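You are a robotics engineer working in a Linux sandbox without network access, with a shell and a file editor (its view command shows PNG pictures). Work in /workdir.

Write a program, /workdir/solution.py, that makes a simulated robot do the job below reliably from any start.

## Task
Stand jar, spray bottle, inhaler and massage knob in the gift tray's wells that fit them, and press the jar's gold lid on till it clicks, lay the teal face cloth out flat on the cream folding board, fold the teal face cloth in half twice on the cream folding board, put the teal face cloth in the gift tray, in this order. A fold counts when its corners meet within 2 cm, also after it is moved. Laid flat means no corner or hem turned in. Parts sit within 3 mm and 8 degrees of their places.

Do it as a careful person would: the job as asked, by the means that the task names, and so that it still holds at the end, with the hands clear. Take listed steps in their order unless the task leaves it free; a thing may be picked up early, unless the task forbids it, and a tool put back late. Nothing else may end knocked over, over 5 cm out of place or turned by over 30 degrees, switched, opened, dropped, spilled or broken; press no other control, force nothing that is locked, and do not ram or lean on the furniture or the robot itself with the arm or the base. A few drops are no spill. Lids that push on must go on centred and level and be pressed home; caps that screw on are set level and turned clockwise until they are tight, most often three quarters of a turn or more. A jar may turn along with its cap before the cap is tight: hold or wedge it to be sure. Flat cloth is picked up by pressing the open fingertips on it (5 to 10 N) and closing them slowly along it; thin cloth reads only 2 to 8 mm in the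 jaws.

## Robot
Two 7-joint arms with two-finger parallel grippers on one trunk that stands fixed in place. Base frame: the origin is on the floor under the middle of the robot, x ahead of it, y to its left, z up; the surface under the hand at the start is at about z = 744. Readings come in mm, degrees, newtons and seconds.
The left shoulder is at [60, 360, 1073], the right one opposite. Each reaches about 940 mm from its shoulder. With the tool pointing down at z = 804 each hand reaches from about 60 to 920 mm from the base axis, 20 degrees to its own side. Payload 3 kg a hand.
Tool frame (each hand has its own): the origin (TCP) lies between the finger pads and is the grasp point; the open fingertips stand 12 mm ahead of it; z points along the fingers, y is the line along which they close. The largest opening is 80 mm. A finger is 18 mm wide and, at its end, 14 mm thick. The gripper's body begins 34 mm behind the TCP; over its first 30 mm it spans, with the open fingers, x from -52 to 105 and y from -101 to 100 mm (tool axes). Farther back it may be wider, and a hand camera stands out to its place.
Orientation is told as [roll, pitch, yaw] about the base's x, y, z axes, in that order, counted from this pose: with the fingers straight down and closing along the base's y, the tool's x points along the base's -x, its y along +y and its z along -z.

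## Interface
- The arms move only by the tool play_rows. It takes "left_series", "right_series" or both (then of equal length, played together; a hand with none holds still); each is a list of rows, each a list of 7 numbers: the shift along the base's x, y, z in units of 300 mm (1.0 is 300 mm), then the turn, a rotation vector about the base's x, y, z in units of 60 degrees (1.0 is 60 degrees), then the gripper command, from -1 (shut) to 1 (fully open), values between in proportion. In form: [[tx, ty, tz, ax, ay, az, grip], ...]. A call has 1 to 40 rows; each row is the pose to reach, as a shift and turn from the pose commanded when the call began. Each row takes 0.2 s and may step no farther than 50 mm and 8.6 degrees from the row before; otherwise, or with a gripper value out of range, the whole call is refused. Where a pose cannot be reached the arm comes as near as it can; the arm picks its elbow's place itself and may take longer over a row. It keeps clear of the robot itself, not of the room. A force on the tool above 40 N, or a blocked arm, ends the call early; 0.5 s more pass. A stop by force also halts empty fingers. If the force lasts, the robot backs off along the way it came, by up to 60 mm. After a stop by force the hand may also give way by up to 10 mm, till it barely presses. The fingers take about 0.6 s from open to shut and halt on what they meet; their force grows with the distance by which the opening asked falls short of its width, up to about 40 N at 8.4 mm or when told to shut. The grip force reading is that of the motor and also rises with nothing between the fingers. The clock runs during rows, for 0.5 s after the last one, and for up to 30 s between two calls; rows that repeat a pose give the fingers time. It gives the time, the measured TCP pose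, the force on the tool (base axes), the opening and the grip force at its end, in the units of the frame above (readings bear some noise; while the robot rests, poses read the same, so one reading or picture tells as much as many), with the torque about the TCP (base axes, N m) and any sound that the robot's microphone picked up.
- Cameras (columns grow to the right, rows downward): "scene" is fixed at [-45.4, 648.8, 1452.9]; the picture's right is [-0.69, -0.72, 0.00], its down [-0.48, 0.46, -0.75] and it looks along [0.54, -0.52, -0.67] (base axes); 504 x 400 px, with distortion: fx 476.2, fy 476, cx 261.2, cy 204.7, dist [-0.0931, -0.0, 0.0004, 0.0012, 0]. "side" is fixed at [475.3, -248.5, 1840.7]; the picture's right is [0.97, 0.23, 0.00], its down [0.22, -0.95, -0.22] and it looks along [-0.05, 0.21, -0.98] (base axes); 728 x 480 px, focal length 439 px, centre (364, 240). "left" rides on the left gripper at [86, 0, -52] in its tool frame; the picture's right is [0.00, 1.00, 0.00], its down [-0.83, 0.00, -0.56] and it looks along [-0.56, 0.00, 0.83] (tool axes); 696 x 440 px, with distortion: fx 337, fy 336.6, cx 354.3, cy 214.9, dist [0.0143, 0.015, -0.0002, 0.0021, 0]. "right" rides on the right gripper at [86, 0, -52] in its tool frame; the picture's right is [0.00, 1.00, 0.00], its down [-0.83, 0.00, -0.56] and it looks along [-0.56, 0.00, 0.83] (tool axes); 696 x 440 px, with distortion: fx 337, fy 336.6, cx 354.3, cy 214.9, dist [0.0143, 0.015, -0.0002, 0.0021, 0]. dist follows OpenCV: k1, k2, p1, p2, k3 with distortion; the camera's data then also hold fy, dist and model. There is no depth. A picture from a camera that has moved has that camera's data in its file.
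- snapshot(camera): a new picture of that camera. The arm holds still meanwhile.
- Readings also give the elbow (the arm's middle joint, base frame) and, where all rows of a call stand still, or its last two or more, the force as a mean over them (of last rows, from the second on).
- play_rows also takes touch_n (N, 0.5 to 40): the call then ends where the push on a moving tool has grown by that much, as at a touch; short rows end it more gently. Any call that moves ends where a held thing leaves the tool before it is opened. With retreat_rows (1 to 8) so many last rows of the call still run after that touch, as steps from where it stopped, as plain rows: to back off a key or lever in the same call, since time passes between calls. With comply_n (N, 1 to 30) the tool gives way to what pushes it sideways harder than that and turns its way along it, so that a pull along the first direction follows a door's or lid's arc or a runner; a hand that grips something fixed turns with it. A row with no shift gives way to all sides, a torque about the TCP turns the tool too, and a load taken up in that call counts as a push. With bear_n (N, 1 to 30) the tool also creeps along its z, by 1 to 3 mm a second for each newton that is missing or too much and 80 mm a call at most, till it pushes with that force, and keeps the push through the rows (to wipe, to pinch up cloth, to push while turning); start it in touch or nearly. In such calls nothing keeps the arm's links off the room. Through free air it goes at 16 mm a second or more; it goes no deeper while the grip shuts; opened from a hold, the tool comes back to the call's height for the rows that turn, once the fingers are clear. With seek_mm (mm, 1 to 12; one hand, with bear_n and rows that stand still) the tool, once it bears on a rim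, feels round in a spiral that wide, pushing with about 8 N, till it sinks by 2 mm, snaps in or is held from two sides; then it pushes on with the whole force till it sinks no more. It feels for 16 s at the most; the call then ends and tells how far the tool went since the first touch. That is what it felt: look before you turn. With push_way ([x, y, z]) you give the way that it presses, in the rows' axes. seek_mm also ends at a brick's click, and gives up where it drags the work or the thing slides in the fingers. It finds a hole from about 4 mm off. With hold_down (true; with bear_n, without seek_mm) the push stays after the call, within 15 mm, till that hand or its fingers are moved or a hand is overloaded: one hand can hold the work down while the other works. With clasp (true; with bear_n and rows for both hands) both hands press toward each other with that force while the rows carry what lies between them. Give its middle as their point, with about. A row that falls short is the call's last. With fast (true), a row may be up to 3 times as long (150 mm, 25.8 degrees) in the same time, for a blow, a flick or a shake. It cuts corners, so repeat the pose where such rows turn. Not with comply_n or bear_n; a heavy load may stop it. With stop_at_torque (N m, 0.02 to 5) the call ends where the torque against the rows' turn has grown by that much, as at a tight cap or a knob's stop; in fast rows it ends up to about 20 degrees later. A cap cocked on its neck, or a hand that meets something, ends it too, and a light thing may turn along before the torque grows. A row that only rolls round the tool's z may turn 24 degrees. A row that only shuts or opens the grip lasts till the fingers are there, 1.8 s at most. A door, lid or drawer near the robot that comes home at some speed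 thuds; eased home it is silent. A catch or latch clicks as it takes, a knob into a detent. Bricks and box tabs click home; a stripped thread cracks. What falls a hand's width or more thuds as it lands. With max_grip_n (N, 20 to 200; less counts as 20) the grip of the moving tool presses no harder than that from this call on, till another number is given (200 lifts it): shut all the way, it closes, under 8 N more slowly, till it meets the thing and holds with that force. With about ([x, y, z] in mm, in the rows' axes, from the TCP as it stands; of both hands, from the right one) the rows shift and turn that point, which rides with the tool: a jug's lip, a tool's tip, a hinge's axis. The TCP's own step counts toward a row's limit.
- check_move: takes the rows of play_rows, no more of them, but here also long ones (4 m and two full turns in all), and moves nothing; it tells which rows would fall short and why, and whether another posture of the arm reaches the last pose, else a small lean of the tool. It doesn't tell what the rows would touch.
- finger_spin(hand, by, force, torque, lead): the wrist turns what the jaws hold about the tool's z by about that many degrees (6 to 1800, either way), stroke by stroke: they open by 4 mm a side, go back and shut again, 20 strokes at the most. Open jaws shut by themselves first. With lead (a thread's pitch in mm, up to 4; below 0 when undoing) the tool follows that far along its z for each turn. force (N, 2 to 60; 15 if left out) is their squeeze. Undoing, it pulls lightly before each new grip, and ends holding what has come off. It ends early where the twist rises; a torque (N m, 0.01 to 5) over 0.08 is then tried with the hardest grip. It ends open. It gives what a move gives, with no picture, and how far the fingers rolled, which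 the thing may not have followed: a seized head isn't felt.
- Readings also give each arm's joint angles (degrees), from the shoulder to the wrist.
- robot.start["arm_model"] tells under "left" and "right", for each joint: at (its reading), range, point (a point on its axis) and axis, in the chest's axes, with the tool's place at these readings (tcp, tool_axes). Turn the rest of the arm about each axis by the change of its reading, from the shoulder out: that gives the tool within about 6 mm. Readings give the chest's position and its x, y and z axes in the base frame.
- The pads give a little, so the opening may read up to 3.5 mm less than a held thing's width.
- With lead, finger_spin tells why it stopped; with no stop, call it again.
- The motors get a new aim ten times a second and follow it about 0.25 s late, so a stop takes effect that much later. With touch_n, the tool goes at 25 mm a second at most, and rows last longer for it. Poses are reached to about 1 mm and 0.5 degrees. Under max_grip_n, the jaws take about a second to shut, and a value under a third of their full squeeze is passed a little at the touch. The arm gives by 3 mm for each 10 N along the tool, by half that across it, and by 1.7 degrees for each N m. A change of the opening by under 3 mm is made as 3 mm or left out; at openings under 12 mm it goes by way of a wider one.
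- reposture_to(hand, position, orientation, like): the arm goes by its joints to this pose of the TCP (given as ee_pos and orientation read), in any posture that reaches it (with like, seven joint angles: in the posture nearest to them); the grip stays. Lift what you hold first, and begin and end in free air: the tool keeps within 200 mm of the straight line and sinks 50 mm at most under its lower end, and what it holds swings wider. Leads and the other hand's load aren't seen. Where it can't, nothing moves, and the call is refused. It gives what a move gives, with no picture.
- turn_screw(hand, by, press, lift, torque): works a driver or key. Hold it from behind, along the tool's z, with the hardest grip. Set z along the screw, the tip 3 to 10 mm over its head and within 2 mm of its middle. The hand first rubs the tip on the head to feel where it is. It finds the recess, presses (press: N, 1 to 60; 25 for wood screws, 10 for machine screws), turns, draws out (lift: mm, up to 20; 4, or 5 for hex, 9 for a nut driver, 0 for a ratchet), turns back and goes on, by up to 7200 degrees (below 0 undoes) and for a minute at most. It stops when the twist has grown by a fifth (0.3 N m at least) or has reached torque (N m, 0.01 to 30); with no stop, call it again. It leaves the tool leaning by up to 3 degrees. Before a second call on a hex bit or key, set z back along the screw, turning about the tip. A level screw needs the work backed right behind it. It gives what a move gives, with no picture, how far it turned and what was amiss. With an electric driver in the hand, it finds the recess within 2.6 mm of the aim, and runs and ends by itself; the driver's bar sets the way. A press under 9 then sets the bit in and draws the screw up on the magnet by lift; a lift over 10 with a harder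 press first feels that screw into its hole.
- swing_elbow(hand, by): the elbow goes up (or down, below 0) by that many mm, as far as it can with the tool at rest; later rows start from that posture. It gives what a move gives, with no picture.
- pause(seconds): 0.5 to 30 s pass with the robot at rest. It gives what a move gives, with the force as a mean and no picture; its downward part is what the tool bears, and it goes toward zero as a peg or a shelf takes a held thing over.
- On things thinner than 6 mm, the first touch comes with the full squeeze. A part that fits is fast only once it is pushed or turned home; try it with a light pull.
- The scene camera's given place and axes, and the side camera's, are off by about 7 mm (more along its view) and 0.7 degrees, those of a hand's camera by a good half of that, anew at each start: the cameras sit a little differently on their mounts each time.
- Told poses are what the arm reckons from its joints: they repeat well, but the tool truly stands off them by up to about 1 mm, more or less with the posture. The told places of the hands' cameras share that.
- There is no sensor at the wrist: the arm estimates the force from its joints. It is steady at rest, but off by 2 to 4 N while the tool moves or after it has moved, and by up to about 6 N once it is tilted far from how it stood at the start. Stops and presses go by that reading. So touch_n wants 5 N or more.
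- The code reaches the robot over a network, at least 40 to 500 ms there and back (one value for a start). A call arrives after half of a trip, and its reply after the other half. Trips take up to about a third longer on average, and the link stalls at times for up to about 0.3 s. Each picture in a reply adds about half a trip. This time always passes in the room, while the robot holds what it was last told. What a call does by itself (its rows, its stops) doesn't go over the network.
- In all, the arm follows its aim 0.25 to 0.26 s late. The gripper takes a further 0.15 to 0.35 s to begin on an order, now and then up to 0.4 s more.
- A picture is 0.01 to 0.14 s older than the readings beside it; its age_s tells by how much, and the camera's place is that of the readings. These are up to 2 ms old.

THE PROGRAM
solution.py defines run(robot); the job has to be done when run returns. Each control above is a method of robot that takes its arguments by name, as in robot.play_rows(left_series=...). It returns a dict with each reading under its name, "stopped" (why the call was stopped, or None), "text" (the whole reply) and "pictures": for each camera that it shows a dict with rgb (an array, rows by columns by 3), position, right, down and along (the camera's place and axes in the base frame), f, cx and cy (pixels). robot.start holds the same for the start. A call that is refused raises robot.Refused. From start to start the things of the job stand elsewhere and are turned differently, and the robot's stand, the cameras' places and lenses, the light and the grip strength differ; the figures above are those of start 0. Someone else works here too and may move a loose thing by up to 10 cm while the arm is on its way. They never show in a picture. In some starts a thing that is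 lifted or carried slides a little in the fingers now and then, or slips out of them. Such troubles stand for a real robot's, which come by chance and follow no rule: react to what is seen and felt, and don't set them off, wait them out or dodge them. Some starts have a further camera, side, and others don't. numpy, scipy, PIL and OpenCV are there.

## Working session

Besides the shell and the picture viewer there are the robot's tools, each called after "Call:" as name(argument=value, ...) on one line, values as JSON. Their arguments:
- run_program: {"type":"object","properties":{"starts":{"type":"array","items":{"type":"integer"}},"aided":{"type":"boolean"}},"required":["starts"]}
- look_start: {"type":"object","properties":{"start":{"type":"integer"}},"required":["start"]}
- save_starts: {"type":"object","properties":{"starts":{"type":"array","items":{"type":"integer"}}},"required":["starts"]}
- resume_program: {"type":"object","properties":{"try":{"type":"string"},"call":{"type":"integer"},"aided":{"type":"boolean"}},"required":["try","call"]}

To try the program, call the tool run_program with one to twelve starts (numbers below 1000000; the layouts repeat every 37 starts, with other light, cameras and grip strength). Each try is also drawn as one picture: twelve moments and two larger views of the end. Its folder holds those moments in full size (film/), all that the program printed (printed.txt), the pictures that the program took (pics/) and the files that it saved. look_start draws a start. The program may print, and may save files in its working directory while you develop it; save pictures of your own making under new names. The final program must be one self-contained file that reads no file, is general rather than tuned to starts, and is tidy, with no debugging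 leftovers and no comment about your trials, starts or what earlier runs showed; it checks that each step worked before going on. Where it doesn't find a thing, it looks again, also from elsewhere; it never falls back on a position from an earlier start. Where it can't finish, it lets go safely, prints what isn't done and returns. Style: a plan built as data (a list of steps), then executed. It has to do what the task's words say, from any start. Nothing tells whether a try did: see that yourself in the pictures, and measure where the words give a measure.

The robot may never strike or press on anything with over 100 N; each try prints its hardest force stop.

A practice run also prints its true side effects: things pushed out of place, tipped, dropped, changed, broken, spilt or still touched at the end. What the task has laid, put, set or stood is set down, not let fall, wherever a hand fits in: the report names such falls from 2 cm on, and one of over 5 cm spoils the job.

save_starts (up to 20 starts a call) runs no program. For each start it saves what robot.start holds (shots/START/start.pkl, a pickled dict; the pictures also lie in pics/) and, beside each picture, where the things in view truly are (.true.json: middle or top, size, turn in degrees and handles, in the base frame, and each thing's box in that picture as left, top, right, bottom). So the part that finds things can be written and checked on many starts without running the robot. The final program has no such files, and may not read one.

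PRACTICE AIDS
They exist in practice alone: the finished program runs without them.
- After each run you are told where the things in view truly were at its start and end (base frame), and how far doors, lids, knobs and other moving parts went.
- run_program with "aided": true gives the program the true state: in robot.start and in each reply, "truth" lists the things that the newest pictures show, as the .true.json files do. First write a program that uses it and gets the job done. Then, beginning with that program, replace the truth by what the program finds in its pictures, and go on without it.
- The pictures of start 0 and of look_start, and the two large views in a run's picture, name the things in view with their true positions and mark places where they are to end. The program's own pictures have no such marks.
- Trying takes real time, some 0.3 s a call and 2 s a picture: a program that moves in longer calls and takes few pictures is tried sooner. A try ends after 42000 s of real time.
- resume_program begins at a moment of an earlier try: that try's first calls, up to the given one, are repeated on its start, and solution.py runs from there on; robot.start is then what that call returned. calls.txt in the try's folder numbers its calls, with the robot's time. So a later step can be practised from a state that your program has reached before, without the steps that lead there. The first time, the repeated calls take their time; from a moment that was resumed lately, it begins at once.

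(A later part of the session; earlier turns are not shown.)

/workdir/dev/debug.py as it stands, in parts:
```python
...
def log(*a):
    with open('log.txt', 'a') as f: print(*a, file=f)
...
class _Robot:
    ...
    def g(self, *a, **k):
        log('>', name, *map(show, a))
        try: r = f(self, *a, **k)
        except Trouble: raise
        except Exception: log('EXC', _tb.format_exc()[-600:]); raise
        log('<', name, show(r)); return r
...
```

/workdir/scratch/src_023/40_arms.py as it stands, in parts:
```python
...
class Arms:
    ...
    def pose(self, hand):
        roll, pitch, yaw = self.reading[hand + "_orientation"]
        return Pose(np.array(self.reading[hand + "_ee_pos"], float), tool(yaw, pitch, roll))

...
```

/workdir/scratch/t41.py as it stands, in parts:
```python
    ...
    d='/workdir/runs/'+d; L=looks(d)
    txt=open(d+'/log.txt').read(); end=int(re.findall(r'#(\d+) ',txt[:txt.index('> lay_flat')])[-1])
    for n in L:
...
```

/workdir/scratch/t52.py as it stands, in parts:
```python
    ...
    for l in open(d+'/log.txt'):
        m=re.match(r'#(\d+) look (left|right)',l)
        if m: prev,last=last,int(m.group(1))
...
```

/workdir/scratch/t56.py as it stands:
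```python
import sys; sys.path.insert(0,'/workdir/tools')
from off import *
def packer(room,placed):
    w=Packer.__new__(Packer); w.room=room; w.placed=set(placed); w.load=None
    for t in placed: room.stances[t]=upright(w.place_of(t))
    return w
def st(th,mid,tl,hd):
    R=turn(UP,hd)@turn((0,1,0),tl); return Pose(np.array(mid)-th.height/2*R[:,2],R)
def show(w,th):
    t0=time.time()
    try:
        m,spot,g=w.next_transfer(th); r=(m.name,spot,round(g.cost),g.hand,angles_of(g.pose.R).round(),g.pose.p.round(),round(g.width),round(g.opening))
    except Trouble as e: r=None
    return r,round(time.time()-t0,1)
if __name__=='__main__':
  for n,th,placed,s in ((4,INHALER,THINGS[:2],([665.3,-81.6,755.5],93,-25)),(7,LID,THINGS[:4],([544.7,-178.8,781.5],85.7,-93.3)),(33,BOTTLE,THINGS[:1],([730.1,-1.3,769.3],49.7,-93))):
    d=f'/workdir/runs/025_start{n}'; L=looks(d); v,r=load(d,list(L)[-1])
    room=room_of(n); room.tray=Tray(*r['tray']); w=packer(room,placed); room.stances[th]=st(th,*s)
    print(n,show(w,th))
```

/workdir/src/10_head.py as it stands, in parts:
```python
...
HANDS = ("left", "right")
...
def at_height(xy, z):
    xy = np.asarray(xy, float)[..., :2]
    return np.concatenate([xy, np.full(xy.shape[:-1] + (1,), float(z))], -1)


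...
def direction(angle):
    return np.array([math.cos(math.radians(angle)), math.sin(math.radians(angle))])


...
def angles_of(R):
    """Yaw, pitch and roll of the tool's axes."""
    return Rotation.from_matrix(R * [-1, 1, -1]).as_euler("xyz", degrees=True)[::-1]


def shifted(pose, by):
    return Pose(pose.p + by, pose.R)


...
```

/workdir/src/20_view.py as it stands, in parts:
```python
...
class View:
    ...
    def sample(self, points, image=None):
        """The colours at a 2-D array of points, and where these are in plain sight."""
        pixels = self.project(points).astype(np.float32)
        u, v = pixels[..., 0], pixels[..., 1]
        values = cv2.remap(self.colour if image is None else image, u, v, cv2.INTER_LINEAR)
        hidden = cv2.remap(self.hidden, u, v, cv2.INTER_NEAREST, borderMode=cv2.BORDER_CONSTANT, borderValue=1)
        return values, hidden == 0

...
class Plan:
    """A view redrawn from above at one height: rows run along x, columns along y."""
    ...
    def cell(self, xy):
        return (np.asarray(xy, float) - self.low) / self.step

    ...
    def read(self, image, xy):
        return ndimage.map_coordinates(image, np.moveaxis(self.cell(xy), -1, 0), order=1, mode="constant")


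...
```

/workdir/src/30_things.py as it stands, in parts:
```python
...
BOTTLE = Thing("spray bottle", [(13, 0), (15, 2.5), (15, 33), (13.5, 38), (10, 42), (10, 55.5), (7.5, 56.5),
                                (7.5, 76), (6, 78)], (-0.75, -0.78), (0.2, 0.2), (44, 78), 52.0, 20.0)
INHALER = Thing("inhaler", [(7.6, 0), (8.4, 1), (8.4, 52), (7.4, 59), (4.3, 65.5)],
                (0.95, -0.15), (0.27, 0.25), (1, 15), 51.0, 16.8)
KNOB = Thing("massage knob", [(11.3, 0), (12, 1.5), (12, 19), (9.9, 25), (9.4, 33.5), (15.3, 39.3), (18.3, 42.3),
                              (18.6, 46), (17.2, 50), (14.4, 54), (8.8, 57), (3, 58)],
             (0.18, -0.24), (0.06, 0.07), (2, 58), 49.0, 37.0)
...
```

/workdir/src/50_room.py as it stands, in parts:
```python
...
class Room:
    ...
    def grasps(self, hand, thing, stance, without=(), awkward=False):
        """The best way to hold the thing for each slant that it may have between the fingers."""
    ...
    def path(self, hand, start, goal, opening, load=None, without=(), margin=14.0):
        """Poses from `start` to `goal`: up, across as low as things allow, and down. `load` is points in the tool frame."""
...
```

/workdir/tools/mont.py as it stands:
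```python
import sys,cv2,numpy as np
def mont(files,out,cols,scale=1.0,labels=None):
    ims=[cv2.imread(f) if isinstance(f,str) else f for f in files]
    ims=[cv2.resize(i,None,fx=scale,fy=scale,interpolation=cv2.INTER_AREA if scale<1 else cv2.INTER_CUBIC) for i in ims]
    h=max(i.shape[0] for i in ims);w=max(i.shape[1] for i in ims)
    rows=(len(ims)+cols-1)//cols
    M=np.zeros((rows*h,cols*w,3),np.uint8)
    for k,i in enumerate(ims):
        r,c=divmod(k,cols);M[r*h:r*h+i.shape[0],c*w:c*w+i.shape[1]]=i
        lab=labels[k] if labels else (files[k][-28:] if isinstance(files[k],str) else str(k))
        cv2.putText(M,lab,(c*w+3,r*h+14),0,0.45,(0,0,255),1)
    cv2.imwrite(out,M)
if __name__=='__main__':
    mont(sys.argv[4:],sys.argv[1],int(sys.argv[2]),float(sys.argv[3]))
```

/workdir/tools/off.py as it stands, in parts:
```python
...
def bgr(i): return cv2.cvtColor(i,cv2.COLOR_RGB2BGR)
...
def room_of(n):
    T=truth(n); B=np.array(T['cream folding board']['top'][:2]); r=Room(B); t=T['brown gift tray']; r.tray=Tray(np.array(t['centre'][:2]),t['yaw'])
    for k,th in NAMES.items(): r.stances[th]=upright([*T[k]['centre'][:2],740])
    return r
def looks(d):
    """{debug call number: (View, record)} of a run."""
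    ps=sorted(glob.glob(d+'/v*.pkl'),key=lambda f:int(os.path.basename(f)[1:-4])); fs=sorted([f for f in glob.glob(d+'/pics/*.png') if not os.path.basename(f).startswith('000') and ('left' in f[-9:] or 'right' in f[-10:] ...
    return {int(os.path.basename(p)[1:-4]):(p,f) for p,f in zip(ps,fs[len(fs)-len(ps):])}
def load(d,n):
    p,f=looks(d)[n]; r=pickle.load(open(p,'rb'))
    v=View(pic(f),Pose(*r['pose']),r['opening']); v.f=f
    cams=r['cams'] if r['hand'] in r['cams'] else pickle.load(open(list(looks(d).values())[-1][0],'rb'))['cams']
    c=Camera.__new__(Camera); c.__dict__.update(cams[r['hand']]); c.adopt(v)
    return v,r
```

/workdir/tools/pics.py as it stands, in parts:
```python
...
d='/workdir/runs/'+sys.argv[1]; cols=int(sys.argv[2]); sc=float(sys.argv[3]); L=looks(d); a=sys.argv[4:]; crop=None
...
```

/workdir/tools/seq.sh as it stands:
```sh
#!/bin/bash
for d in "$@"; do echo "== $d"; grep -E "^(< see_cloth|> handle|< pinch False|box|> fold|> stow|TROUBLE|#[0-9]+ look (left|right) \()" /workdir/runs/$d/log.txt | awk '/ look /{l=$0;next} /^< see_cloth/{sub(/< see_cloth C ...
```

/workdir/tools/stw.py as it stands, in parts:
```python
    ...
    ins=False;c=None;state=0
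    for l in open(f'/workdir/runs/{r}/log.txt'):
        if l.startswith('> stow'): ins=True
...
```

```bash
cd /workdir; cat > tools/lf.py <<'E'
"""lf.py runs...: lay_flat rounds: #look area/corners -> plan"""
import sys,re
for r in sys.argv[1:]:
    out=[];inl=False;look=0
    for l in open(f'/workdir/runs/{r}/log.txt'):
        m=re.match(r'#(\d+) look',l)
        if m: look=int(m.group(1))
        if l.startswith('> lay_flat'): inl=True; out.append('\n  ')
        if l.startswith('< lay_flat'): inl=False; out.append('OK')
        if l.startswith('> fold') or l.startswith('> stow'): inl=False
        if not inl: continue
        m=re.match(r'< see_cloth Cloth\(area ([\d.]+) whole (\w+)(.*)',l)
        if m:
            s=f"#{look}:{round(float(m.group(1))*100)}c{m.group(3).count('/')}"
            if not(out[-1].startswith('#') and out[-1].split(':')[1]==s.split(':')[1]): out.append(s)
        m=re.match(r'> handle H\((\d+),(.*)\)',l)
        if m:
            two=m.group(2).count('[')==2
            out.append(('2h' if two else m.group(2)[0].upper())+m.group(1))
        if l.startswith('< pinch False'): out.append('miss')
        elif l.startswith('< handle False') and out[-1]!='miss': out.append('stop')
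    print(r,re.sub(r'(\n\s+)+',r'\n  ',' '.join(out)))
E
python3 tools/lf.py $(cd runs; ls -d 026_*); cat tools/pics.py
```

```text
026_start1 
  #187:26c2 L97 #200:38c3 2h367 #218:50c4 2h252 #236:33c3 2h358 miss #245:33c3 2h378 #265:34c3 2h400 #285:37c4 2h284 #307:57c3 2h260 #325:86c3 2h198 #343:100c4 OK 
  #399:28c0 
  #439:28c0 
  #479:28c0 
  #519:28c0 
  #559:28c0 
  #599:28c0
026_start11 
  #142:22c0 L194 #155:45c5 2h199 #173:100c4 OK 
  #212:28c1 L157 #227:31c2 2h396 miss #242:29c2 L86 #256:54c1 2h171 miss #265:53c1 2h225 miss #274:53c1 2h284 miss #283:53c1 L122 #296:74c4 2h159 #314:70c4 2h178 #332:101c4 OK 
  #371:28c1 L238 #386:21c1 L82 #399:45c5 2h212 #417:83c4 2h198 #435:98c3 2h223 #453:100c4 OK 
  #513:25c0 
  #553:25c0
026_start13 
  #123:24c1 L89 #136:47c3 2h198 #155:66c3 2h159 #173:101c4 OK 
  #236:27c0 L389 #249:52c2 2h332 #267:53c4 2h138 #285:85c4 2h147 #305:41c1 L194 #320:35c2 L87 miss #331:35c3 2h333 #349:57c4 2h183 #368:93c3 2h190 stop #393:20c1 L87 miss #409:20c1 L130 miss #425:20c1 L147 miss #441:20c1 L190 miss #467:20c1 L207 miss #483:20c1 L226 miss #499:20c1 L234 miss #525:20c1 L250 miss #541:20c1 L267 miss 
  #557:20c1 L286 miss #573:20c1 L294 miss #589:20c1 L310 miss #605:20c1 L327 miss #631:20c1 L346 miss #647:20c1 L354 miss #663:20c1 L370 miss #689:20c1 L384 miss #705:20c1 L387 miss #721:20c1 L388 miss #747:20c1 L390 miss #763:20c1 L392 miss #779:20c1 L398 miss #805:20c1 L406 miss #821:20c1 L414
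026_start17 
  #139:24c2 L84 #152:33c3 2h227 #170:55c4 2h259 #188:101c4 OK 
  #251:27c0 L371 #266:22c2 L93 miss #277:22c2 L119 #290:31c3 2h335 #308:40c2 2h302 #326:32c5 2h415 #344:36c5 L29 #357:41c2 2h457 #375:41c3 2h453 #395:40c1 2h362 miss #404:40c1 2h422 miss #413:41c1 2h475 miss #422:41c1 L85 #437:29c2 L87 #450:58c3 2h357 #468:64c4 2h234 #486:90c4 2h214 #504:100c4 OK
026_start19 
  #113:23c4 2h348 #131:95c4 2h169 #149:100c4 OK 
  #188:27c0 L213 #203:21c0 L177 #218:36c1 L89 #233:48c3 2h142 #251:101c4 OK 
  #313:27c0 L216 #328:27c2 L91 #343:40c2 2h305 stop #364:28c3 L81 #379:33c2 2h294 #400:57c3 2h166 #418:100c4 OK 
  #440:53c3 2h162 #458:55c4 2h169 #476:100c4 OK
026_start22 
  #182:27c3 L86 #195:43c5 2h311 #215:45c3 2h311 #233:90c5 2h167 #251:102c4 OK 
  #310:26c1 
  #350:26c1 
  #390:26c1 
  #430:26c1 
  #470:26c1 
  #510:26c1 
  #550:26c1
026_start26 
  #124:25c1 L104 stop #136:36c2 L92 #149:39c3 2h374 #167:57c4 2h632 #187:44c1 L200 miss #198:43c1 L173 miss #203:43c1 L232 miss #208:43c1 L248 #223:39c1 2h455 #243:43c1 2h277 miss #255:43c1 2h365 miss #264:43c1 L96 stop #274:43c0 L193 #288:45c3 2h223 #306:56c1 2h243 #324:42c0 2h521 miss #333:42c0 L196 #346:48c5 2h303 #364:80c4 2h376 
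  #382:100c4 2h323 #400:100c4 OK 
  #460:28c0 L332 #475:24c1 L102 #488:57c3 2h199 #506:45c3 2h431 #526:57c2 L94 #539:41c3 2h610 miss #548:41c3 2h345 miss
026_start27 
  #109:28c1 L138 #122:43c4 2h229 #140:85c4 2h273 #158:101c4 OK
026_start33 
  #132:32c2 L96 stop #142:43c3 L72 #155:59c5 2h163 #173:100c4 OK
026_start4 
  #167:27c1 L117 #180:44c1 2h143 #198:45c4 2h224 miss #214:45c5 2h131 #234:51c4 2h162 #254:54c4 2h190 #272:37c3 2h171 #296:53c2 2h311 #314:44c2 2h275 #332:72c4 2h133 #350:100c4 OK 
  #410:27c0 L391 #423:43c2 2h354 #441:56c2 2h161 miss #453:56c2 2h229 miss #465:56c2 2h292 miss #477:56c2 2h224 #495:55c5 2h171 #513:100c4 OK
026_start6 
  #179:27c4 L84 #192:51c3 2h156 #210:82c4 2h132 #228:100c4 OK
026_start8 
"""pics.py run COLS SCALE n... [crop x0,y0,x1,y1] : montage of hand looks"""
import sys; sys.path.insert(0,'/workdir/tools')
from off import *
d='/workdir/runs/'+sys.argv[1]; cols=int(sys.argv[2]); sc=float(sys.argv[3]); L=looks(d); a=sys.argv[4:]; crop=None
if 'crop' in a: crop=[int(k) for k in a[-1].split(',')]; a=a[:-2]
ims=[cv2.imread(L[int(n)][1]) for n in a]
if crop: ims=[i[crop[1]:crop[3],crop[0]:crop[2]] for i in ims]
mont(ims,'/workdir/scratch/m.png',cols,sc,a)
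```

```bash
cd /workdir; cat > tools/lfp.py <<'E'
"""lfp.py run:n,n,n ... : top-down redraws of cloth looks with true corners (red) and the planned pinches (yellow)"""
import sys; sys.path.insert(0,'/workdir/tools')
from off import *
ims=[];labs=[]
for a in sys.argv[1:]:
    r,ns=a.split(':'); d='/workdir/runs/'+r; lines=open(d+'/log.txt').read().split('\n')
    for n in map(int,ns.split(',')):
        v,rec=load(d,n); B=rec['board']; T=[t for t in rec['truth'] if t['name']=='teal face cloth'][0]
        mid=np.array([B[0]-20,T['centre'][1]]); lo=mid-(240,260); P=Plan(v,lo,mid+(240,260),748,1.6)
        im=bgr(v.sample(at_height(P.grid,748),v.rgb)[0]).copy(); px=lambda p:tuple(int(k) for k in P.cell(p[:2])[::-1])
        for k,c in enumerate(T['own_corners']): cv2.circle(im,px(np.array(c)),4,(0,0,255),1)
        i=next(i for i,l in enumerate(lines) if l.startswith(f'#{n} look'))
        for l in lines[i+1:i+12]:
            if l.startswith('> handle'):
                for x,y,h in re.findall(r'\[ *([-\d.]+) +([-\d.]+) *\](-?\d+)',l):
                    e=np.array([float(x),float(y)]); cv2.arrowedLine(im,px(e-18*direction(float(h))),px(e+18*direction(float(h))),(0,255,255),2)
                break
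        ims.append(np.ascontiguousarray(im[::-1,::-1])); labs.append(f"{r.split('start')[1]} #{n}")
mont(ims,'/workdir/scratch/m.png',5,1.0,labs)
E
python3 tools/lfp.py 026_start1:200,218,236,245,265,285,307,325 026_start4:180,198,214,234,254,272,296,314,332 026_start11:256,296,314
```

```text
(no output)
```

View /workdir/scratch/m.png

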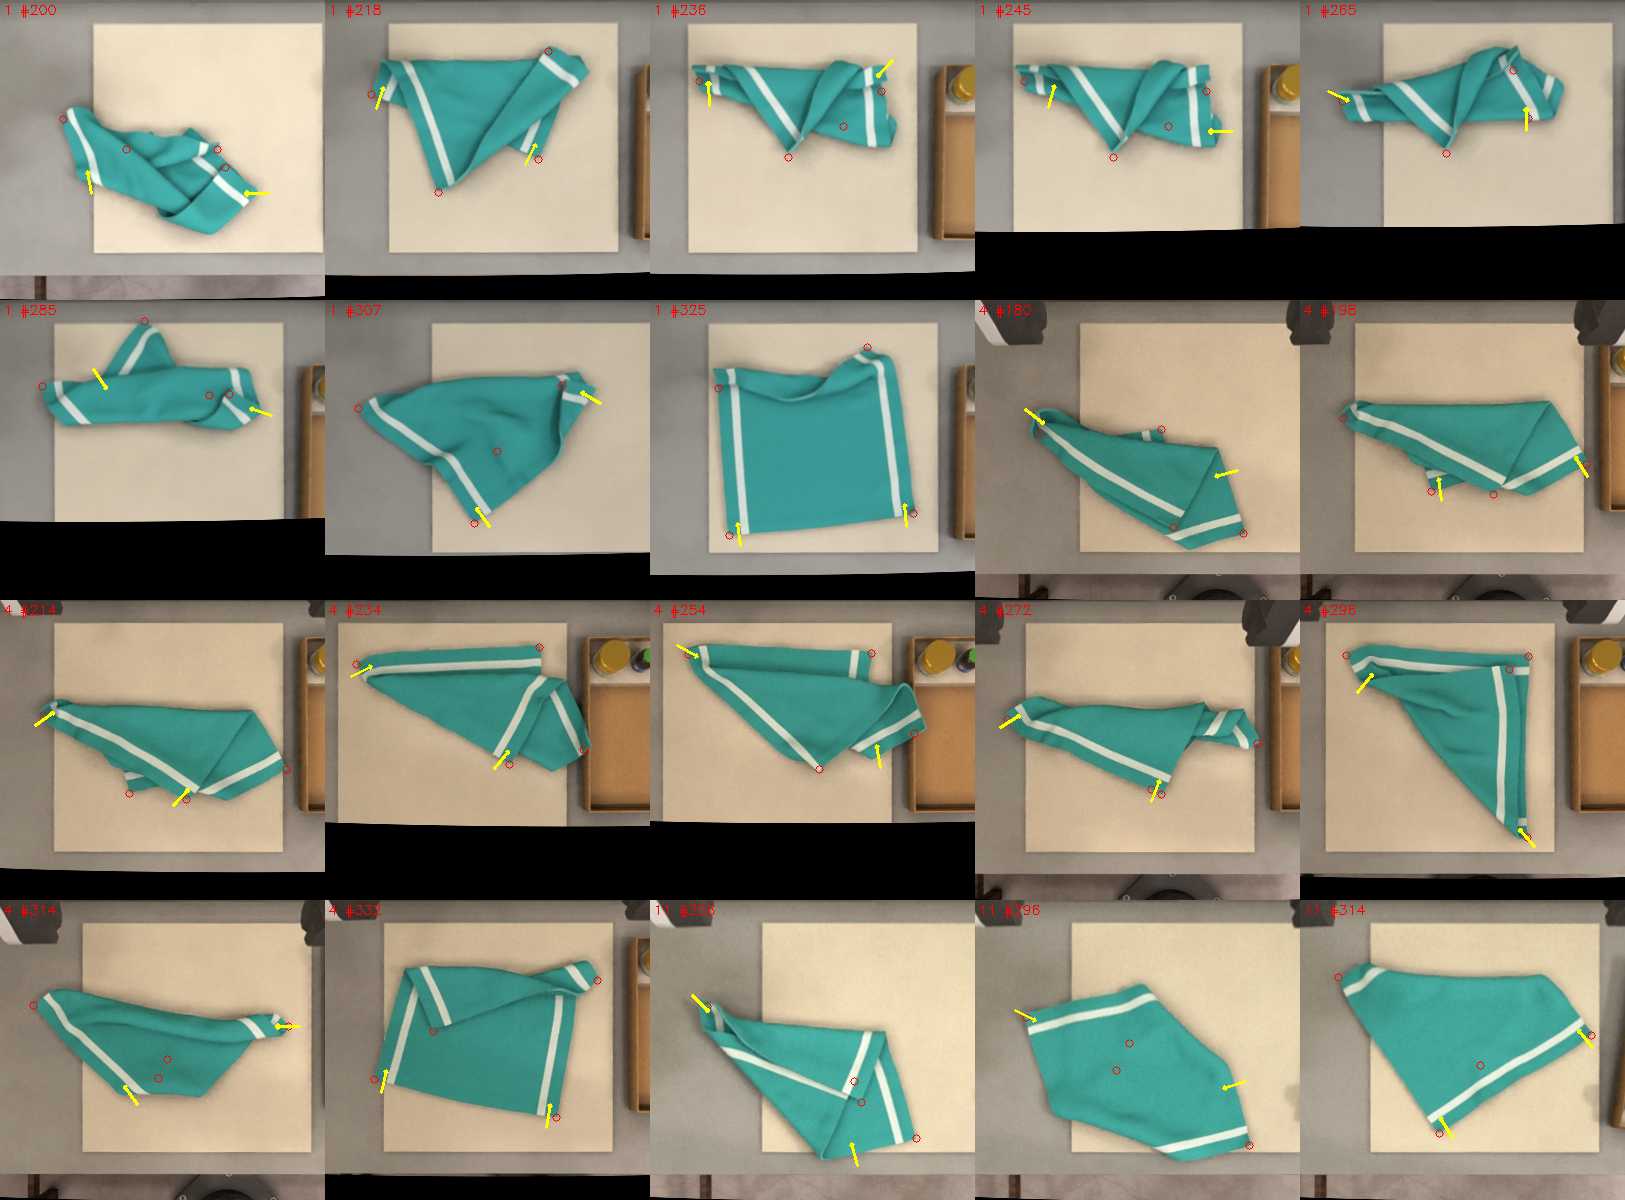

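```bash
cd /workdir; awk '/^#368 look/,/^#412 /' runs/026_start13/log.txt | sed -E 's/ J\[[^]]*\]//g; s/\.0\b//g; s/; the commanded.*//' | cut -c1-260 | head -56; python3 tools/lfp.py 026_start13:349,368,393,409 026_start26:124,136,149,167,187,223,243,264,288,306,324,346,364,382
```

```text
#368 look left ([[652, 322, 753], [356, 287, 747], [497, 93, 747], [686, 33, 747]], 0.92, 769)
< see_cloth Cloth(area 0.93 whole True [687.4  32.9]99/-171 [651.3 321.2]-80/-170 [357.  286.4]-82/8)
> handle H(190,r[587.8  21.2]95 l[357.7 284.9]-40 n7)
> pinch H(190,r[587.8  21.2]95 l[357.7 284.9]-40 n7)
#369 [844.3 +19s] 18  R [586.4, 37.5, 850.1] [3.7, 0, 5] w39.5 g0 F[-0.3, -1.5, 0.1] 
#370 look right ([[652, 322, 753], [356, 287, 747], [497, 93, 747], [686, 33, 747]], 0.92, 769)
pinch error [0.5 0.5]
#371 [849.7 +15s] 21  L [370.2, 274.9, 849.8] [3.9, 0, -130.2] w39.9 g0.1 F[-0.5, -1, 0.3] 
#372 look left ([[652, 322, 753], [356, 287, 747], [497, 93, 747], [686, 33, 747]], 0.92, 769)
pinch error [0.8 0.2]
#373 [852 +6s] 3  L [371.1, 273.6, 781.8] [4.2, 0.2, -129.9] w39.9 g0.1 F[-1, 0.7, 1.1] R [586.7, 37.2, 782] [4, 0.2, 5] w39.5 g0.1 F[-0.9, -1.2, 0.1] 
#374 [853.9 +13s] 2 {'touch_n': 5} R [586.5, 37.5, 759.2] [4.1, 0.3, 5] w39.5 g0.1 F[1.2, -1.9, 0.5] stopped in row 2 (right hand): the force on the tool changed by as much as was asked
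#375 [856.9 +27s] 2 {'touch_n': 5} L [370.7, 273.3, 759.8] [4.1, 0.2, -129.9] w39.9 g0.1 F[-1.8, 0.1, 1.7] stopped in row 2 (left hand): the force on the tool changed by as much as was asked
#376 [864.5 +79s] 7 {'bear_n': 6} L [370.3, 273.3, 758.6] [4.4, 0.1, -130.1] w6.5 g5.2 F[0, -1.2, 6.1] R [586.8, 38.8, 760.1] [4.4, 0, 5] w8 g7.3 F[-1.5, 0.7, 6] 
< pinch True
#377 [865.7 +15s] 16  L [369.8, 275.9, 802.3] [1.1, -0.2, -130] w6.5 g4 F[-0.5, -2, -0.1] R [580.8, 33.9, 824.6] [-0.1, 0.3, 4.5] w7.2 g4.3 F[-2, -1, 0]  ('left hand out of reach, approached as far as the arm can', "row 3 (row 3: the arm would meet the robot's
#378 [866.5 +10s] 15  L [369.6, 275.7, 802.4] [1.1, -0.2, -130] w6.5 g4 F[-0.7, -1.9, -0.5] R [581.7, 33.9, 833.5] [-0.1, 0.2, 4.5] w7.2 g4.2 F[-1.3, -1.7, -1.2]  ('left hand out of reach, approached as far as the arm can', "row 1 (row 1: the arm would meet th
> release ['right', 'left'] 40.00
#379 [867.6 +10s] 1  L [369.5, 275.8, 802.4] [1.1, -0.2, -130] w40.3 g0.1 F[-1.1, -1.3, -0.4] R [581.6, 34, 833.6] [-0.1, 0.2, 4.5] w40.3 g0.1 F[-1.2, -2.2, -0.7] 
#380 [868.4 +6s] 5  L [369.6, 275.7, 802.4] [1.1, -0.2, -130] w40.3 g0.1 F[-1.1, -1.3, -0.3] R [581.4, 34.1, 844.8] [0, 0.2, 4.5] w40.3 g0 F[-0.7, -2.8, 0.8]  ('left hand out of reach, approached as far as the arm can', "row 1 (row 1: the arm would meet the ro
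< release None
< handle False
> see_cloth None
#381 [869.3 +4s] 1  R [581, 34.4, 857.5] [-0.1, 0.2, 4.5] w40.3 g0 F[-0.5, -0.3, -0.2] 
#382 [873.1 +10s] 16  R [330.4, -480, 1100.6] [-0.1, -0.1, -0.2] w80.2 g0 F[0.8, -1.8, 0.6] 
#383 [873.9 +2s] 2  L [369.5, 275.8, 802.4] [1.1, -0.2, -130] w40.3 g0 F[-1.4, -0.5, -0.8]  ('left hand out of reach, approached as far as the arm can', "row 1 (row 1: the arm would meet the robot's body; short by 13 mm and 0 degrees)")
#384 [875.2 +4s] 21  L [369.5, 275.8, 802.4] [1.1, -0.2, -130] w80.2 g0 F[-1.7, -0.5, -1]  ('left hand out of reach, approached as far as the arm can', "row 1 (row 1: the arm would meet the robot's body; short by 20 mm and 3 degrees)")
> untwist left P[ 550.3  165.7 1113.6]
#385 [876 +2s] 6  L [369.5, 275.8, 802.4] [1.1, -0.2, -130] w80.2 g0.1 F[-1.4, -0.5, -1]  ('left hand out of reach, approached as far as the arm can', "row 1 (row 1: the arm would meet the robot's body; short by 20 mm and 0 degrees)")
< untwist None
#386 [876.8 +4s] 21  L [369.5, 275.8, 802.4] [1.1, -0.2, -130] w80.2 g0.1 F[-1.2, -0.5, -0.9]  ('left hand out of reach, approached as far as the arm can', "row 1 (row 1: the arm would meet the robot's body; short by 20 mm and 0 degrees)")
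#387 [877.6 +3s] 21  L [369.5, 275.8, 802.4] [1.1, -0.2, -130] w80.2 g0 F[-1.2, -0.4, -1.1]  ('left hand out of reach, approached as far as the arm can', "row 1 (row 1: the arm would meet the robot's body; short by 20 mm and 0 degrees)")
#388 look left ([[633, 280, 753], [341, 277, 747], [497, 93, 747], [629, -13, 750]], 0.79, 778)
#389 [878.7 +5s] 25  L [369.5, 275.8, 802.4] [1.1, -0.2, -130] w80.2 g0 F[-1.2, -0.6, -0.8]  ('left hand out of reach, approached as far as the arm can', "row 1 (row 1: the arm would meet the robot's body; short by 11 mm and 0 degrees)")
> untwist left P[ 440.2  210.1 1113.6]
#390 [879.4 +2s] 6  L [369.5, 275.8, 802.4] [1.1, -0.2, -130] w80.2 g0.3 F[-1.4, -0.8, -0.8]  ('left hand out of reach, approached as far as the arm can', "row 1 (row 1: the arm would meet the robot's body; short by 20 mm and 0 degrees)")
< untwist None
#391 [880.2 +5s] 25  L [369.5, 275.8, 802.4] [1.1, -0.2, -130] w80.2 g0 F[-1.3, -0.5, -1]  ('left hand out of reach, approached as far as the arm can', "row 1 (row 1: the arm would meet the robot's body; short by 11 mm and 0 degrees)")
#392 [881 +4s] 25  L [369.5, 275.8, 802.4] [1.1, -0.2, -130] w80.2 g0 F[-1.3, -0.6, -0.7]  ('left hand out of reach, approached as far as the arm can', "row 1 (row 1: the arm would meet the robot's body; short by 11 mm and 0 degrees)")
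#393 look left ([[633, 280, 753], [341, 277, 747], [497, 93, 747], [629, -13, 750]], 0.79, 778)
< see_cloth Cloth(area 0.20 whole False [338.2 277.2]-85/5)
> handle H(87,l[342.6 273.6]-40 n9)
> pinch H(87,l[342.6 273.6]-40 n9)
#394 [884.5 +10s] 32  L [369.5, 275.8, 802.5] [1.1, -0.2, -130] w39.9 g0 F[-1.3, -0.6, -0.8]  ('left hand out of reach, approached as far as the arm can', "row 1 (row 1: the arm would meet the robot's body; short by 11 mm and 0 degrees)")
> untwist left P[354.9 263.4 849.9]
#395 [885.3 +2s] 6  L [369.5, 275.8, 802.4] [1.1, -0.2, -130] w39.9 g0.1 F[-1.3, -0.6, -0.9]  ('left hand out of reach, approached as far as the arm can', "row 1 (row 1: the arm would meet the robot's body; short by 20 mm and 0 degrees)")
< untwist None
#396 [886.1 +4s] 31  L [369.5, 275.8, 802.4] [1.1, -0.2, -130] w39.9 g0.1 F[-1.3, -0.6, -0.9]  ('left hand out of reach, approached as far as the arm can', "row 1 (row 1: the arm would meet the robot's body; short by 11 mm and 0 degrees)")
#397 [886.9 +4s] 31  L [369.5, 275.8, 802.5] [1.1, -0.2, -130] w39.9 g0.1 F[-1.5, -0.6, -0.9]  ('left hand out of reach, approached as far as the arm can', "row 1 (row 1: the arm would meet the robot's body; short by 11 mm and 0 degrees)")
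#398 look left ([[633, 280, 753], [341, 277, 747], [497, 93, 747], [629, -13, 750]], 0.79, 778)
pinch error [-2.2  0.4]
< pinch False
< handle False
> see_cloth None
#399 [887.9 +2s] 3  L [369.5, 275.8, 802.4] [1.1, -0.2, -130] w39.9 g0 F[-1.2, -0.6, -1]  ('left hand out of reach, approached as far as the arm can', "row 1 (row 1: the arm would meet the robot's body; short by 11 mm and 0 degrees)")
#400 [889.1 +3s] 22  L [369.5, 275.8, 802.4] [1.1, -0.2, -130] w80.2 g0 F[-1.3, -0.4, -1]  ('left hand out of reach, approached as far as the arm can', "row 1 (row 1: the arm would meet the robot's body; short by 21 mm and 2 degrees)")
```

View /workdir/scratch/m.png

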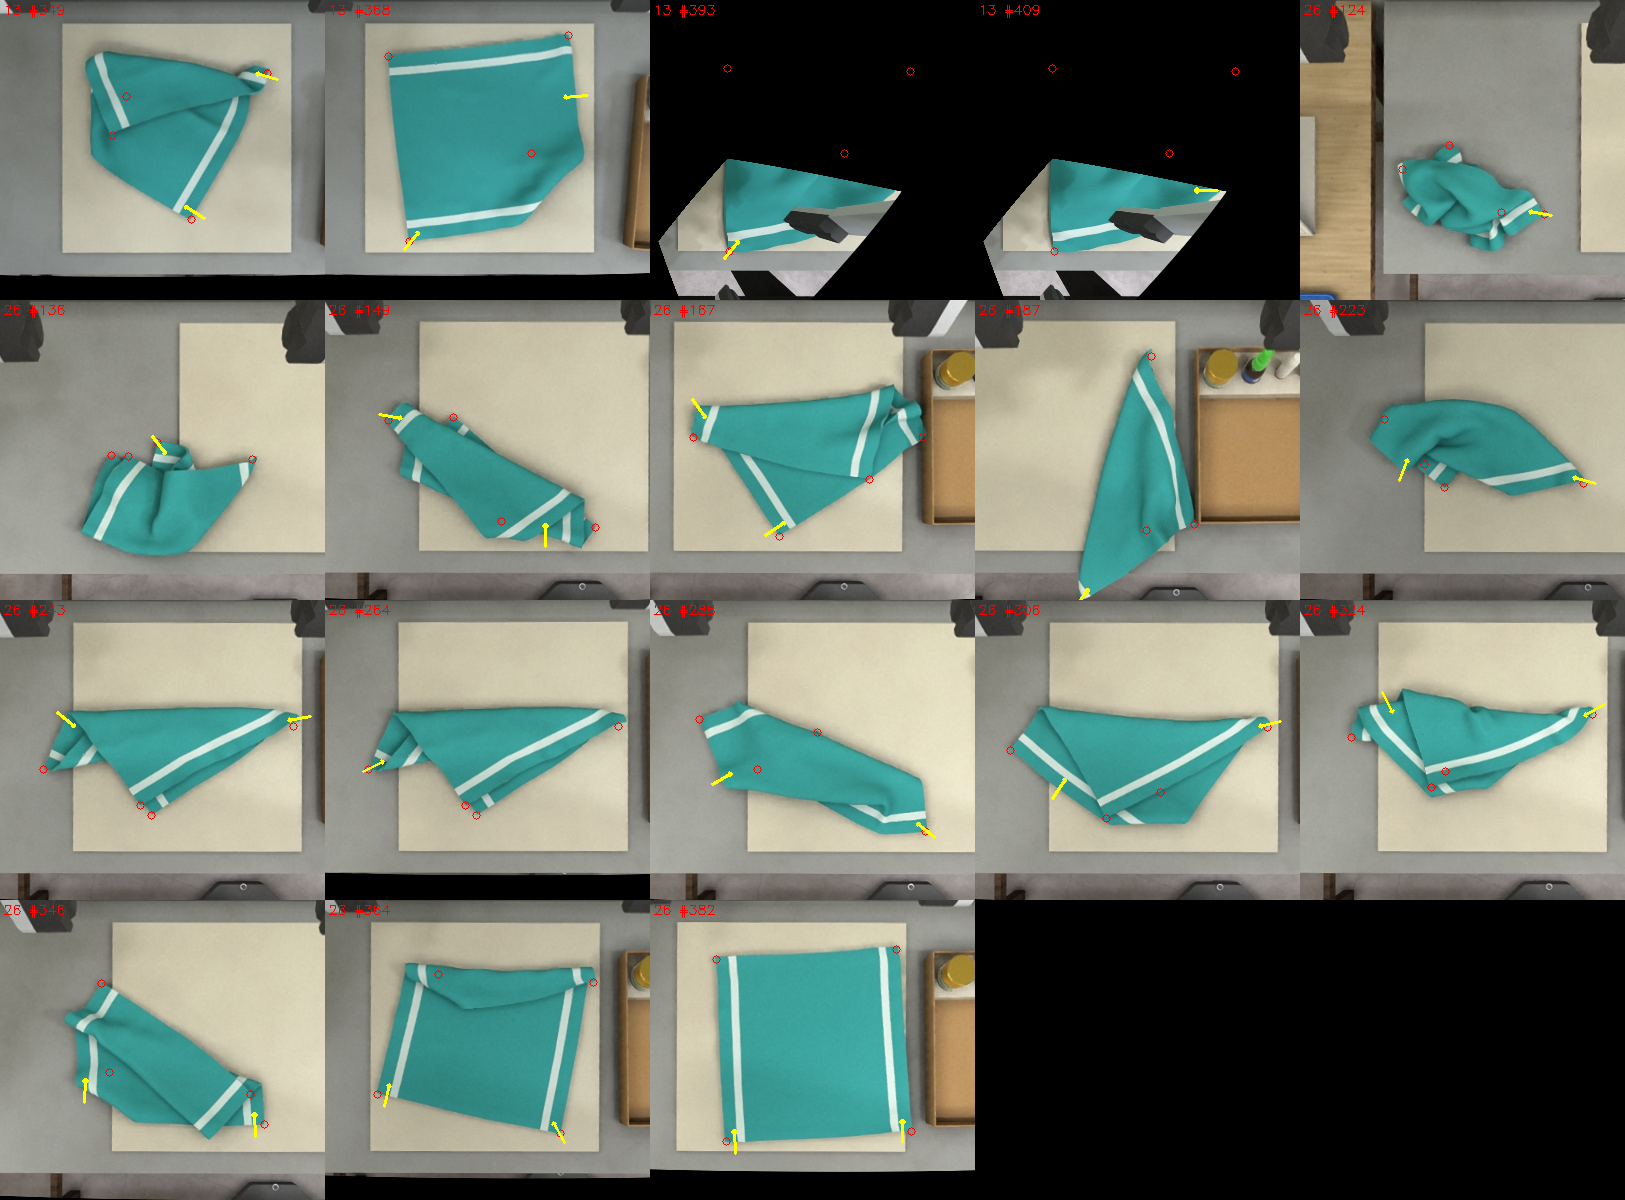

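```bash
cd /workdir; grep -E "^#(367|371|373|377) " runs/026_start13/log.txt | cut -c1-420; echo; for d in runs/026_* runs/023_* runs/025_*; do grep -h "out of reach" $d/log.txt | awk -v d=${d#runs/} '{print d, $0}' | head -3; done | sed -E 's/ w[0-9.]+ g[0-9.]+ F\[[^]]*\]//g; s/\.[0-9]\b//g; s/ hand out of reach, approached as far as the arm can//; s/\[[0-9]+ \+[0-9]+s\]//; s/ +/ /g; s/, /,/g' | cut -c1-270 | head -32
```

```text
#367 [836.3 +9s] 15  L [521.6, 174.8, 1114.1] [0.1, 21.9, 0.1] w80.2 g0.1 F[-1.9, -2.0, 0.4] J[78, 6, -61, 106, 11, 92, 14] 
#371 [849.7 +15s] 21  L [370.2, 274.9, 849.8] [3.9, 0.0, -130.2] w39.9 g0.1 F[-0.5, -1.0, 0.3] J[77, -20, -77, 168, -53, 22, -80] 
#373 [852.0 +6s] 3  L [371.1, 273.6, 781.8] [4.2, 0.2, -129.9] w39.9 g0.1 F[-1.0, 0.7, 1.1] J[164, -14, -165, 162, -68, 1, -64] R [586.7, 37.2, 782.0] [4.0, 0.2, 5.0] w39.5 g0.1 F[-0.9, -1.2, 0.1] J[11, 47, 28, 101, -28, 37, 47] 
#377 [865.7 +15s] 16  L [369.8, 275.9, 802.3] [1.1, -0.2, -130.0] w6.5 g4.0 F[-0.5, -2.0, -0.1] J[108, -24, -112, 162, -72, 22, -65] R [580.8, 33.9, 824.6] [-0.1, 0.3, 4.5] w7.2 g4.3 F[-2.0, -1.0, 0.0] J[12, 41, 27, 102, -26, 43, 48]  ('left hand out of reach, approached as far as the arm can', "row 3 (row 3: the arm would meet the robot's body; short by 24.0 mm and 2.0 degrees)")

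026_start11 #230 18 R [605,46,866] [4,0,-29] J[5,42,36,98,-30,46,83] ('right','row 17 (row 17: the arm would meet the other arm; short by 10 mm and 0 degrees)')
026_start11 #231 5 R [605,46,869] [4,0,-29] J[5,42,36,98,-30,46,83] ('right','row 1 (row 1: the arm would meet the other arm; short by 14 mm and 0 degrees)')
026_start11 #232 2 R [605,46,869] [4,0,-29] J[5,42,36,98,-30,46,83] ('right','row 1 (row 1: the arm would meet the other arm; short by 9 mm and 1 degrees)')
026_start13 #377 16 L [369,275,802] [1,-0,-130] J[108,-24,-112,162,-72,22,-65] R [580,33,824] [-0,0,4] J[12,41,27,102,-26,43,48] ('left',"row 3 (row 3: the arm would meet the robot's body; short by 24 mm and 2 degrees)")
026_start13 #378 15 L [369,275,802] [1,-0,-130] J[108,-24,-112,162,-72,22,-65] R [581,33,833] [-0,0,4] J[12,40,28,102,-26,44,48] ('left',"row 1 (row 1: the arm would meet the robot's body; short by 8 mm and 0 degrees)")
026_start13 #380 5 L [369,275,802] [1,-0,-130] J[108,-24,-112,162,-72,22,-65] R [581,34,844] [0,0,4] J[12,39,28,102,-25,45,48] ('left',"row 1 (row 1: the arm would meet the robot's body; short by 11 mm and 0 degrees)")
026_start17 #414 19 R [599,104,863] [-3,0,69] J[45,42,-4,88,-1,48,-26] ('right','row 18 (row 18: the arm would meet the other arm; short by 7 mm and 1 degrees)')
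026_start17 #415 5 R [598,103,889] [-3,0,68] J[23,42,23,88,-23,53,-14] ('right','row 2 (row 2: the arm would meet the other arm; short by 28 mm and 0 degrees)')
026_start17 #416 4 R [598,103,889] [-3,0,68] J[23,42,23,88,-23,53,-14] ('right','row 1 (row 1: the arm would meet the other arm; short by 7 mm and 1 degrees)')
026_start19 #347 5 R [369,159,899] [4,-0,-44] J[-52,-68,98,113,74,71,63] ('right','row 2 (row 2: the arm would meet the other arm; short by 8 mm and 0 degrees)')
026_start4 #444 20 R [488,197,865] [-3,0,37] J[20,51,43,86,-42,60,38] ('right','row 19 (row 19: the arm would meet the other arm; short by 15 mm and 1 degrees)')
026_start4 #445 5 R [488,196,865] [-3,0,37] J[20,51,43,86,-42,60,38] ('right','row 1 (row 1: the arm would meet the other arm; short by 17 mm and 0 degrees)')
026_start4 #446 2 R [488,196,865] [-3,0,37] J[20,51,43,86,-42,60,38] ('right','row 1 (row 1: the arm would meet the other arm; short by 14 mm and 1 degrees)')
025_start0 #191 4 L [497,-99,841] [0,-20,-161] J[164,-93,-93,94,-73,85,-84] ('left','row 2 (row 2: joint 1 at its end (1 is at the shoulder); short by 25 mm and 5 degrees)')
025_start0 #192 5 L [499,-96,992] [0,-20,-160] J[164,-68,-94,93,-48,84,-88] ('left','row 5 (row 5: joint 1 at its end (1 is at the shoulder); short by 8 mm and 0 degrees)')
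```

```bash
cd /workdir; for a in 11:230 17:414 19:347 4:444; do s=${a%:*}; n=${a#*:}; grep -B7 -E "^#$n " runs/026_start$s/log.txt | grep -E "^#[0-9]+ \[|handle" | tail -3 | sed -E 's/ w[0-9.]+ g[0-9.]+ F\[[^]]*\]//g; s/\.[0-9]\b//g; s/\(.(left|right) hand out.*//; s/\[[0-9]+ \+[0-9]+s\]//; s/ +/ /g; s/, /,/g'; echo; done; echo; for s in 1 11 17 19 26 33 4; do grep -B14 -E "^< handle False" runs/026_start$s/log.txt | grep -E "stopped in|pinch error|out of reach|< pinch|bear_n" | grep -v "touch_n" | sed -E 's/ F\[[^]]*\] J\[[^]]*\]//g; s/\.[0-9]\b//g; s/\(.(left|right) hand out.*\(row [0-9]+:/ SHORT/; s/\[[0-9]+ \+[0-9]+s\]//; s/; the commanded.*//; s/ +/ /g; s/, /,/g; s/\[-?[0-9]+,-?[0-9]+,-?[0-9]+\] w/w/g' | grep -v SHORT | tr '\n' ';' | cut -c1-1500; echo; echo; done
```

```text
> handle H(396,l[771 163]112 r[601 40]60 n7)
#228 26 L [765,178,849] [-4,-0,-158] J[22,49,-10,78,5,56,-146] 
#230 18 R [605,46,866] [4,0,-29] J[5,42,36,98,-30,46,83] 

#412 8 L [630,193,1125] [-0,12,-0] J[-36,26,64,89,-18,90,29] 
> handle H(475,r[587 115]-20 l[716 415]-95 n7)
#414 19 R [599,104,863] [-3,0,69] J[45,42,-4,88,-1,48,-26] 

#344 24 L [576,301,850] [-3,0,-143] J[-11,19,17,131,-15,34,-126] 
#346 19 R [369,158,849] [4,-0,-44] J[-54,-72,103,112,79,68,62] 
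#347 5 R [369,159,899] [4,-0,-44] J[-52,-68,98,113,74,71,63] 

> handle H(161,l[665 363]-50 r[481 223]-51 n7)
#442 22 L [675,351,849] [4,0,-139] J[7,29,-7,115,12,34,-148] 
#444 20 R [488,197,865] [-3,0,37] J[20,51,43,86,-42,60,38] 


pinch error [0 0];pinch error [-7. 19];< pinch False;


pinch error [0 0];pinch error [ 0 -1. ];< pinch False;pinch error [-0 0];pinch error [ -8 -15];< pinch False;pinch error [-0. 0];pinch error [ -7. -12];< pinch False;pinch error [-0. 0];pinch error [ -7. -13];< pinch False;


pinch error [-1 2. ];#271 7 {'bear_n': 6} L [636,399,769] w0 g18 ;< pinch False;pinch error [-0 0];pinch error None;< pinch False;pinch error [-0 0];pinch error None;< pinch False;pinch error [-1. 0];< pinch False;


pinch error [-1 -1. ];#353 7 {'bear_n': 6} L [577,301,761] w15 g2 R [370,159,765] w14 g2 stopped in row 5 (right hand): the held thing left the tool;< pinch True;#354 16 L [396,284,991] w0 g20 R [308,42,991] w7 g16 stopped in row 12 (left hand): the held thing left the tool;


pinch error [ 2. -3];#129 7 {'bear_n': 6} L [553,539,756] w3 g34 ;< pinch True;#130 24 L [537,440,1060] w0 g19 stopped in row 12 (left hand): the held thing left the tool;pinch error [-4. -6];#192 7 {'bear_n': 6} L [427,230,751] w0 g25 ;< pinch False;pinch error None;< pinch False;pinch error None;< pinch False;pinch error [ 0 -0];pinch error None;< pinch False;pinch error [-1. -0];pinch error None;< pinch False;pinch error [2. 4];#269 7 {'bear_n': 6} L [632,485,757] w2 g35 ;< pinch True;#270 26 L [605,425,1006] w0 g23 stopped in row 10 (left hand): the held thing left the tool;pinch error [-3 -1. ];pinch error None;< pinch False;pinch error [-0 0];pinch error None;< pinch False;pinch error [-2 0];pinch error None;< pinch False;


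pinch error [-0 0];#137 7 {'bear_n': 6} L [587,616,758] w2 g26 ;< pinch True;#138 28 L [562,502,1040] w0 g11 stopped in row 12 (left hand): the held thing left the tool;


pinch error [0 0];pinch error [-0 0];#206 7 {'bear_n': 6} L [556,224,767] w1 g41 R [588,5,760] w7 g8 ;< pinch False;pinch error [-2 -7];pinch error [-1. 2.];< pinch False;pinch error [-1. -7];pinch error [-1. 1];< pinch False;pinch error [-1. -7.];pinch error [-1. 1];< pinch False;
```

```bash
cd /workdir; grep -E "^(> take|< take|> set_down|< next_tr|examine)" runs/026_start8/log.txt | head -20 | cut -c1-150; cat > scratch/t58.py <<'E'
import sys; sys.path.insert(0,'/workdir/scratch')
from t56 import *
d='/workdir/runs/026_start8'; L=looks(d); v,r=load(d,list(L)[-1])
room=room_of(8); print(room.board,r['board'],room.stances[BOTTLE].p)
for dx in (0,1,2,3,4):
  for t in (INHALER,KNOB): room.stances.pop(t,None)
  s=shifted(room.stances[BOTTLE],(dx,0,0))
  print(dx,[(h,[(round(g.cost),angles_of(g.pose.R)[:2].round()) for g in room.grasps(h,BOTTLE,s)]) for h in HANDS])
E
python3 scratch/t58.py
```

```text
< next_transfer (jar, None, G(9,left,[ 10. -18.],w37/53))
> take jar G(9,left,[ 10. -18.],w37/53)
< take True
< next_transfer (massage knob, [672.8 244.2 744. ], G(0,left,[10.  0.],w37/53))
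> take massage knob G(0,left,[10.  0.],w37/53)
< take True
> set_down [672.8 244.2 744. ]
< next_transfer (inhaler, [582.8 244.2 744. ], G(0,left,[0. 0.],w17/33))
> take inhaler G(0,left,[0. 0.],w17/33)
< take True
> set_down [582.8 244.2 744. ]
[622. 125.] [622.82 124.24] [829. 387. 740.]
0 [('left', [(101, array([  0., -40.]))]), ('right', [])]
1 [('left', [(120, array([  0., -40.]))]), ('right', [])]
2 [('left', []), ('right', [])]
3 [('left', []), ('right', [])]
4 [('left', []), ('right', [])]
```

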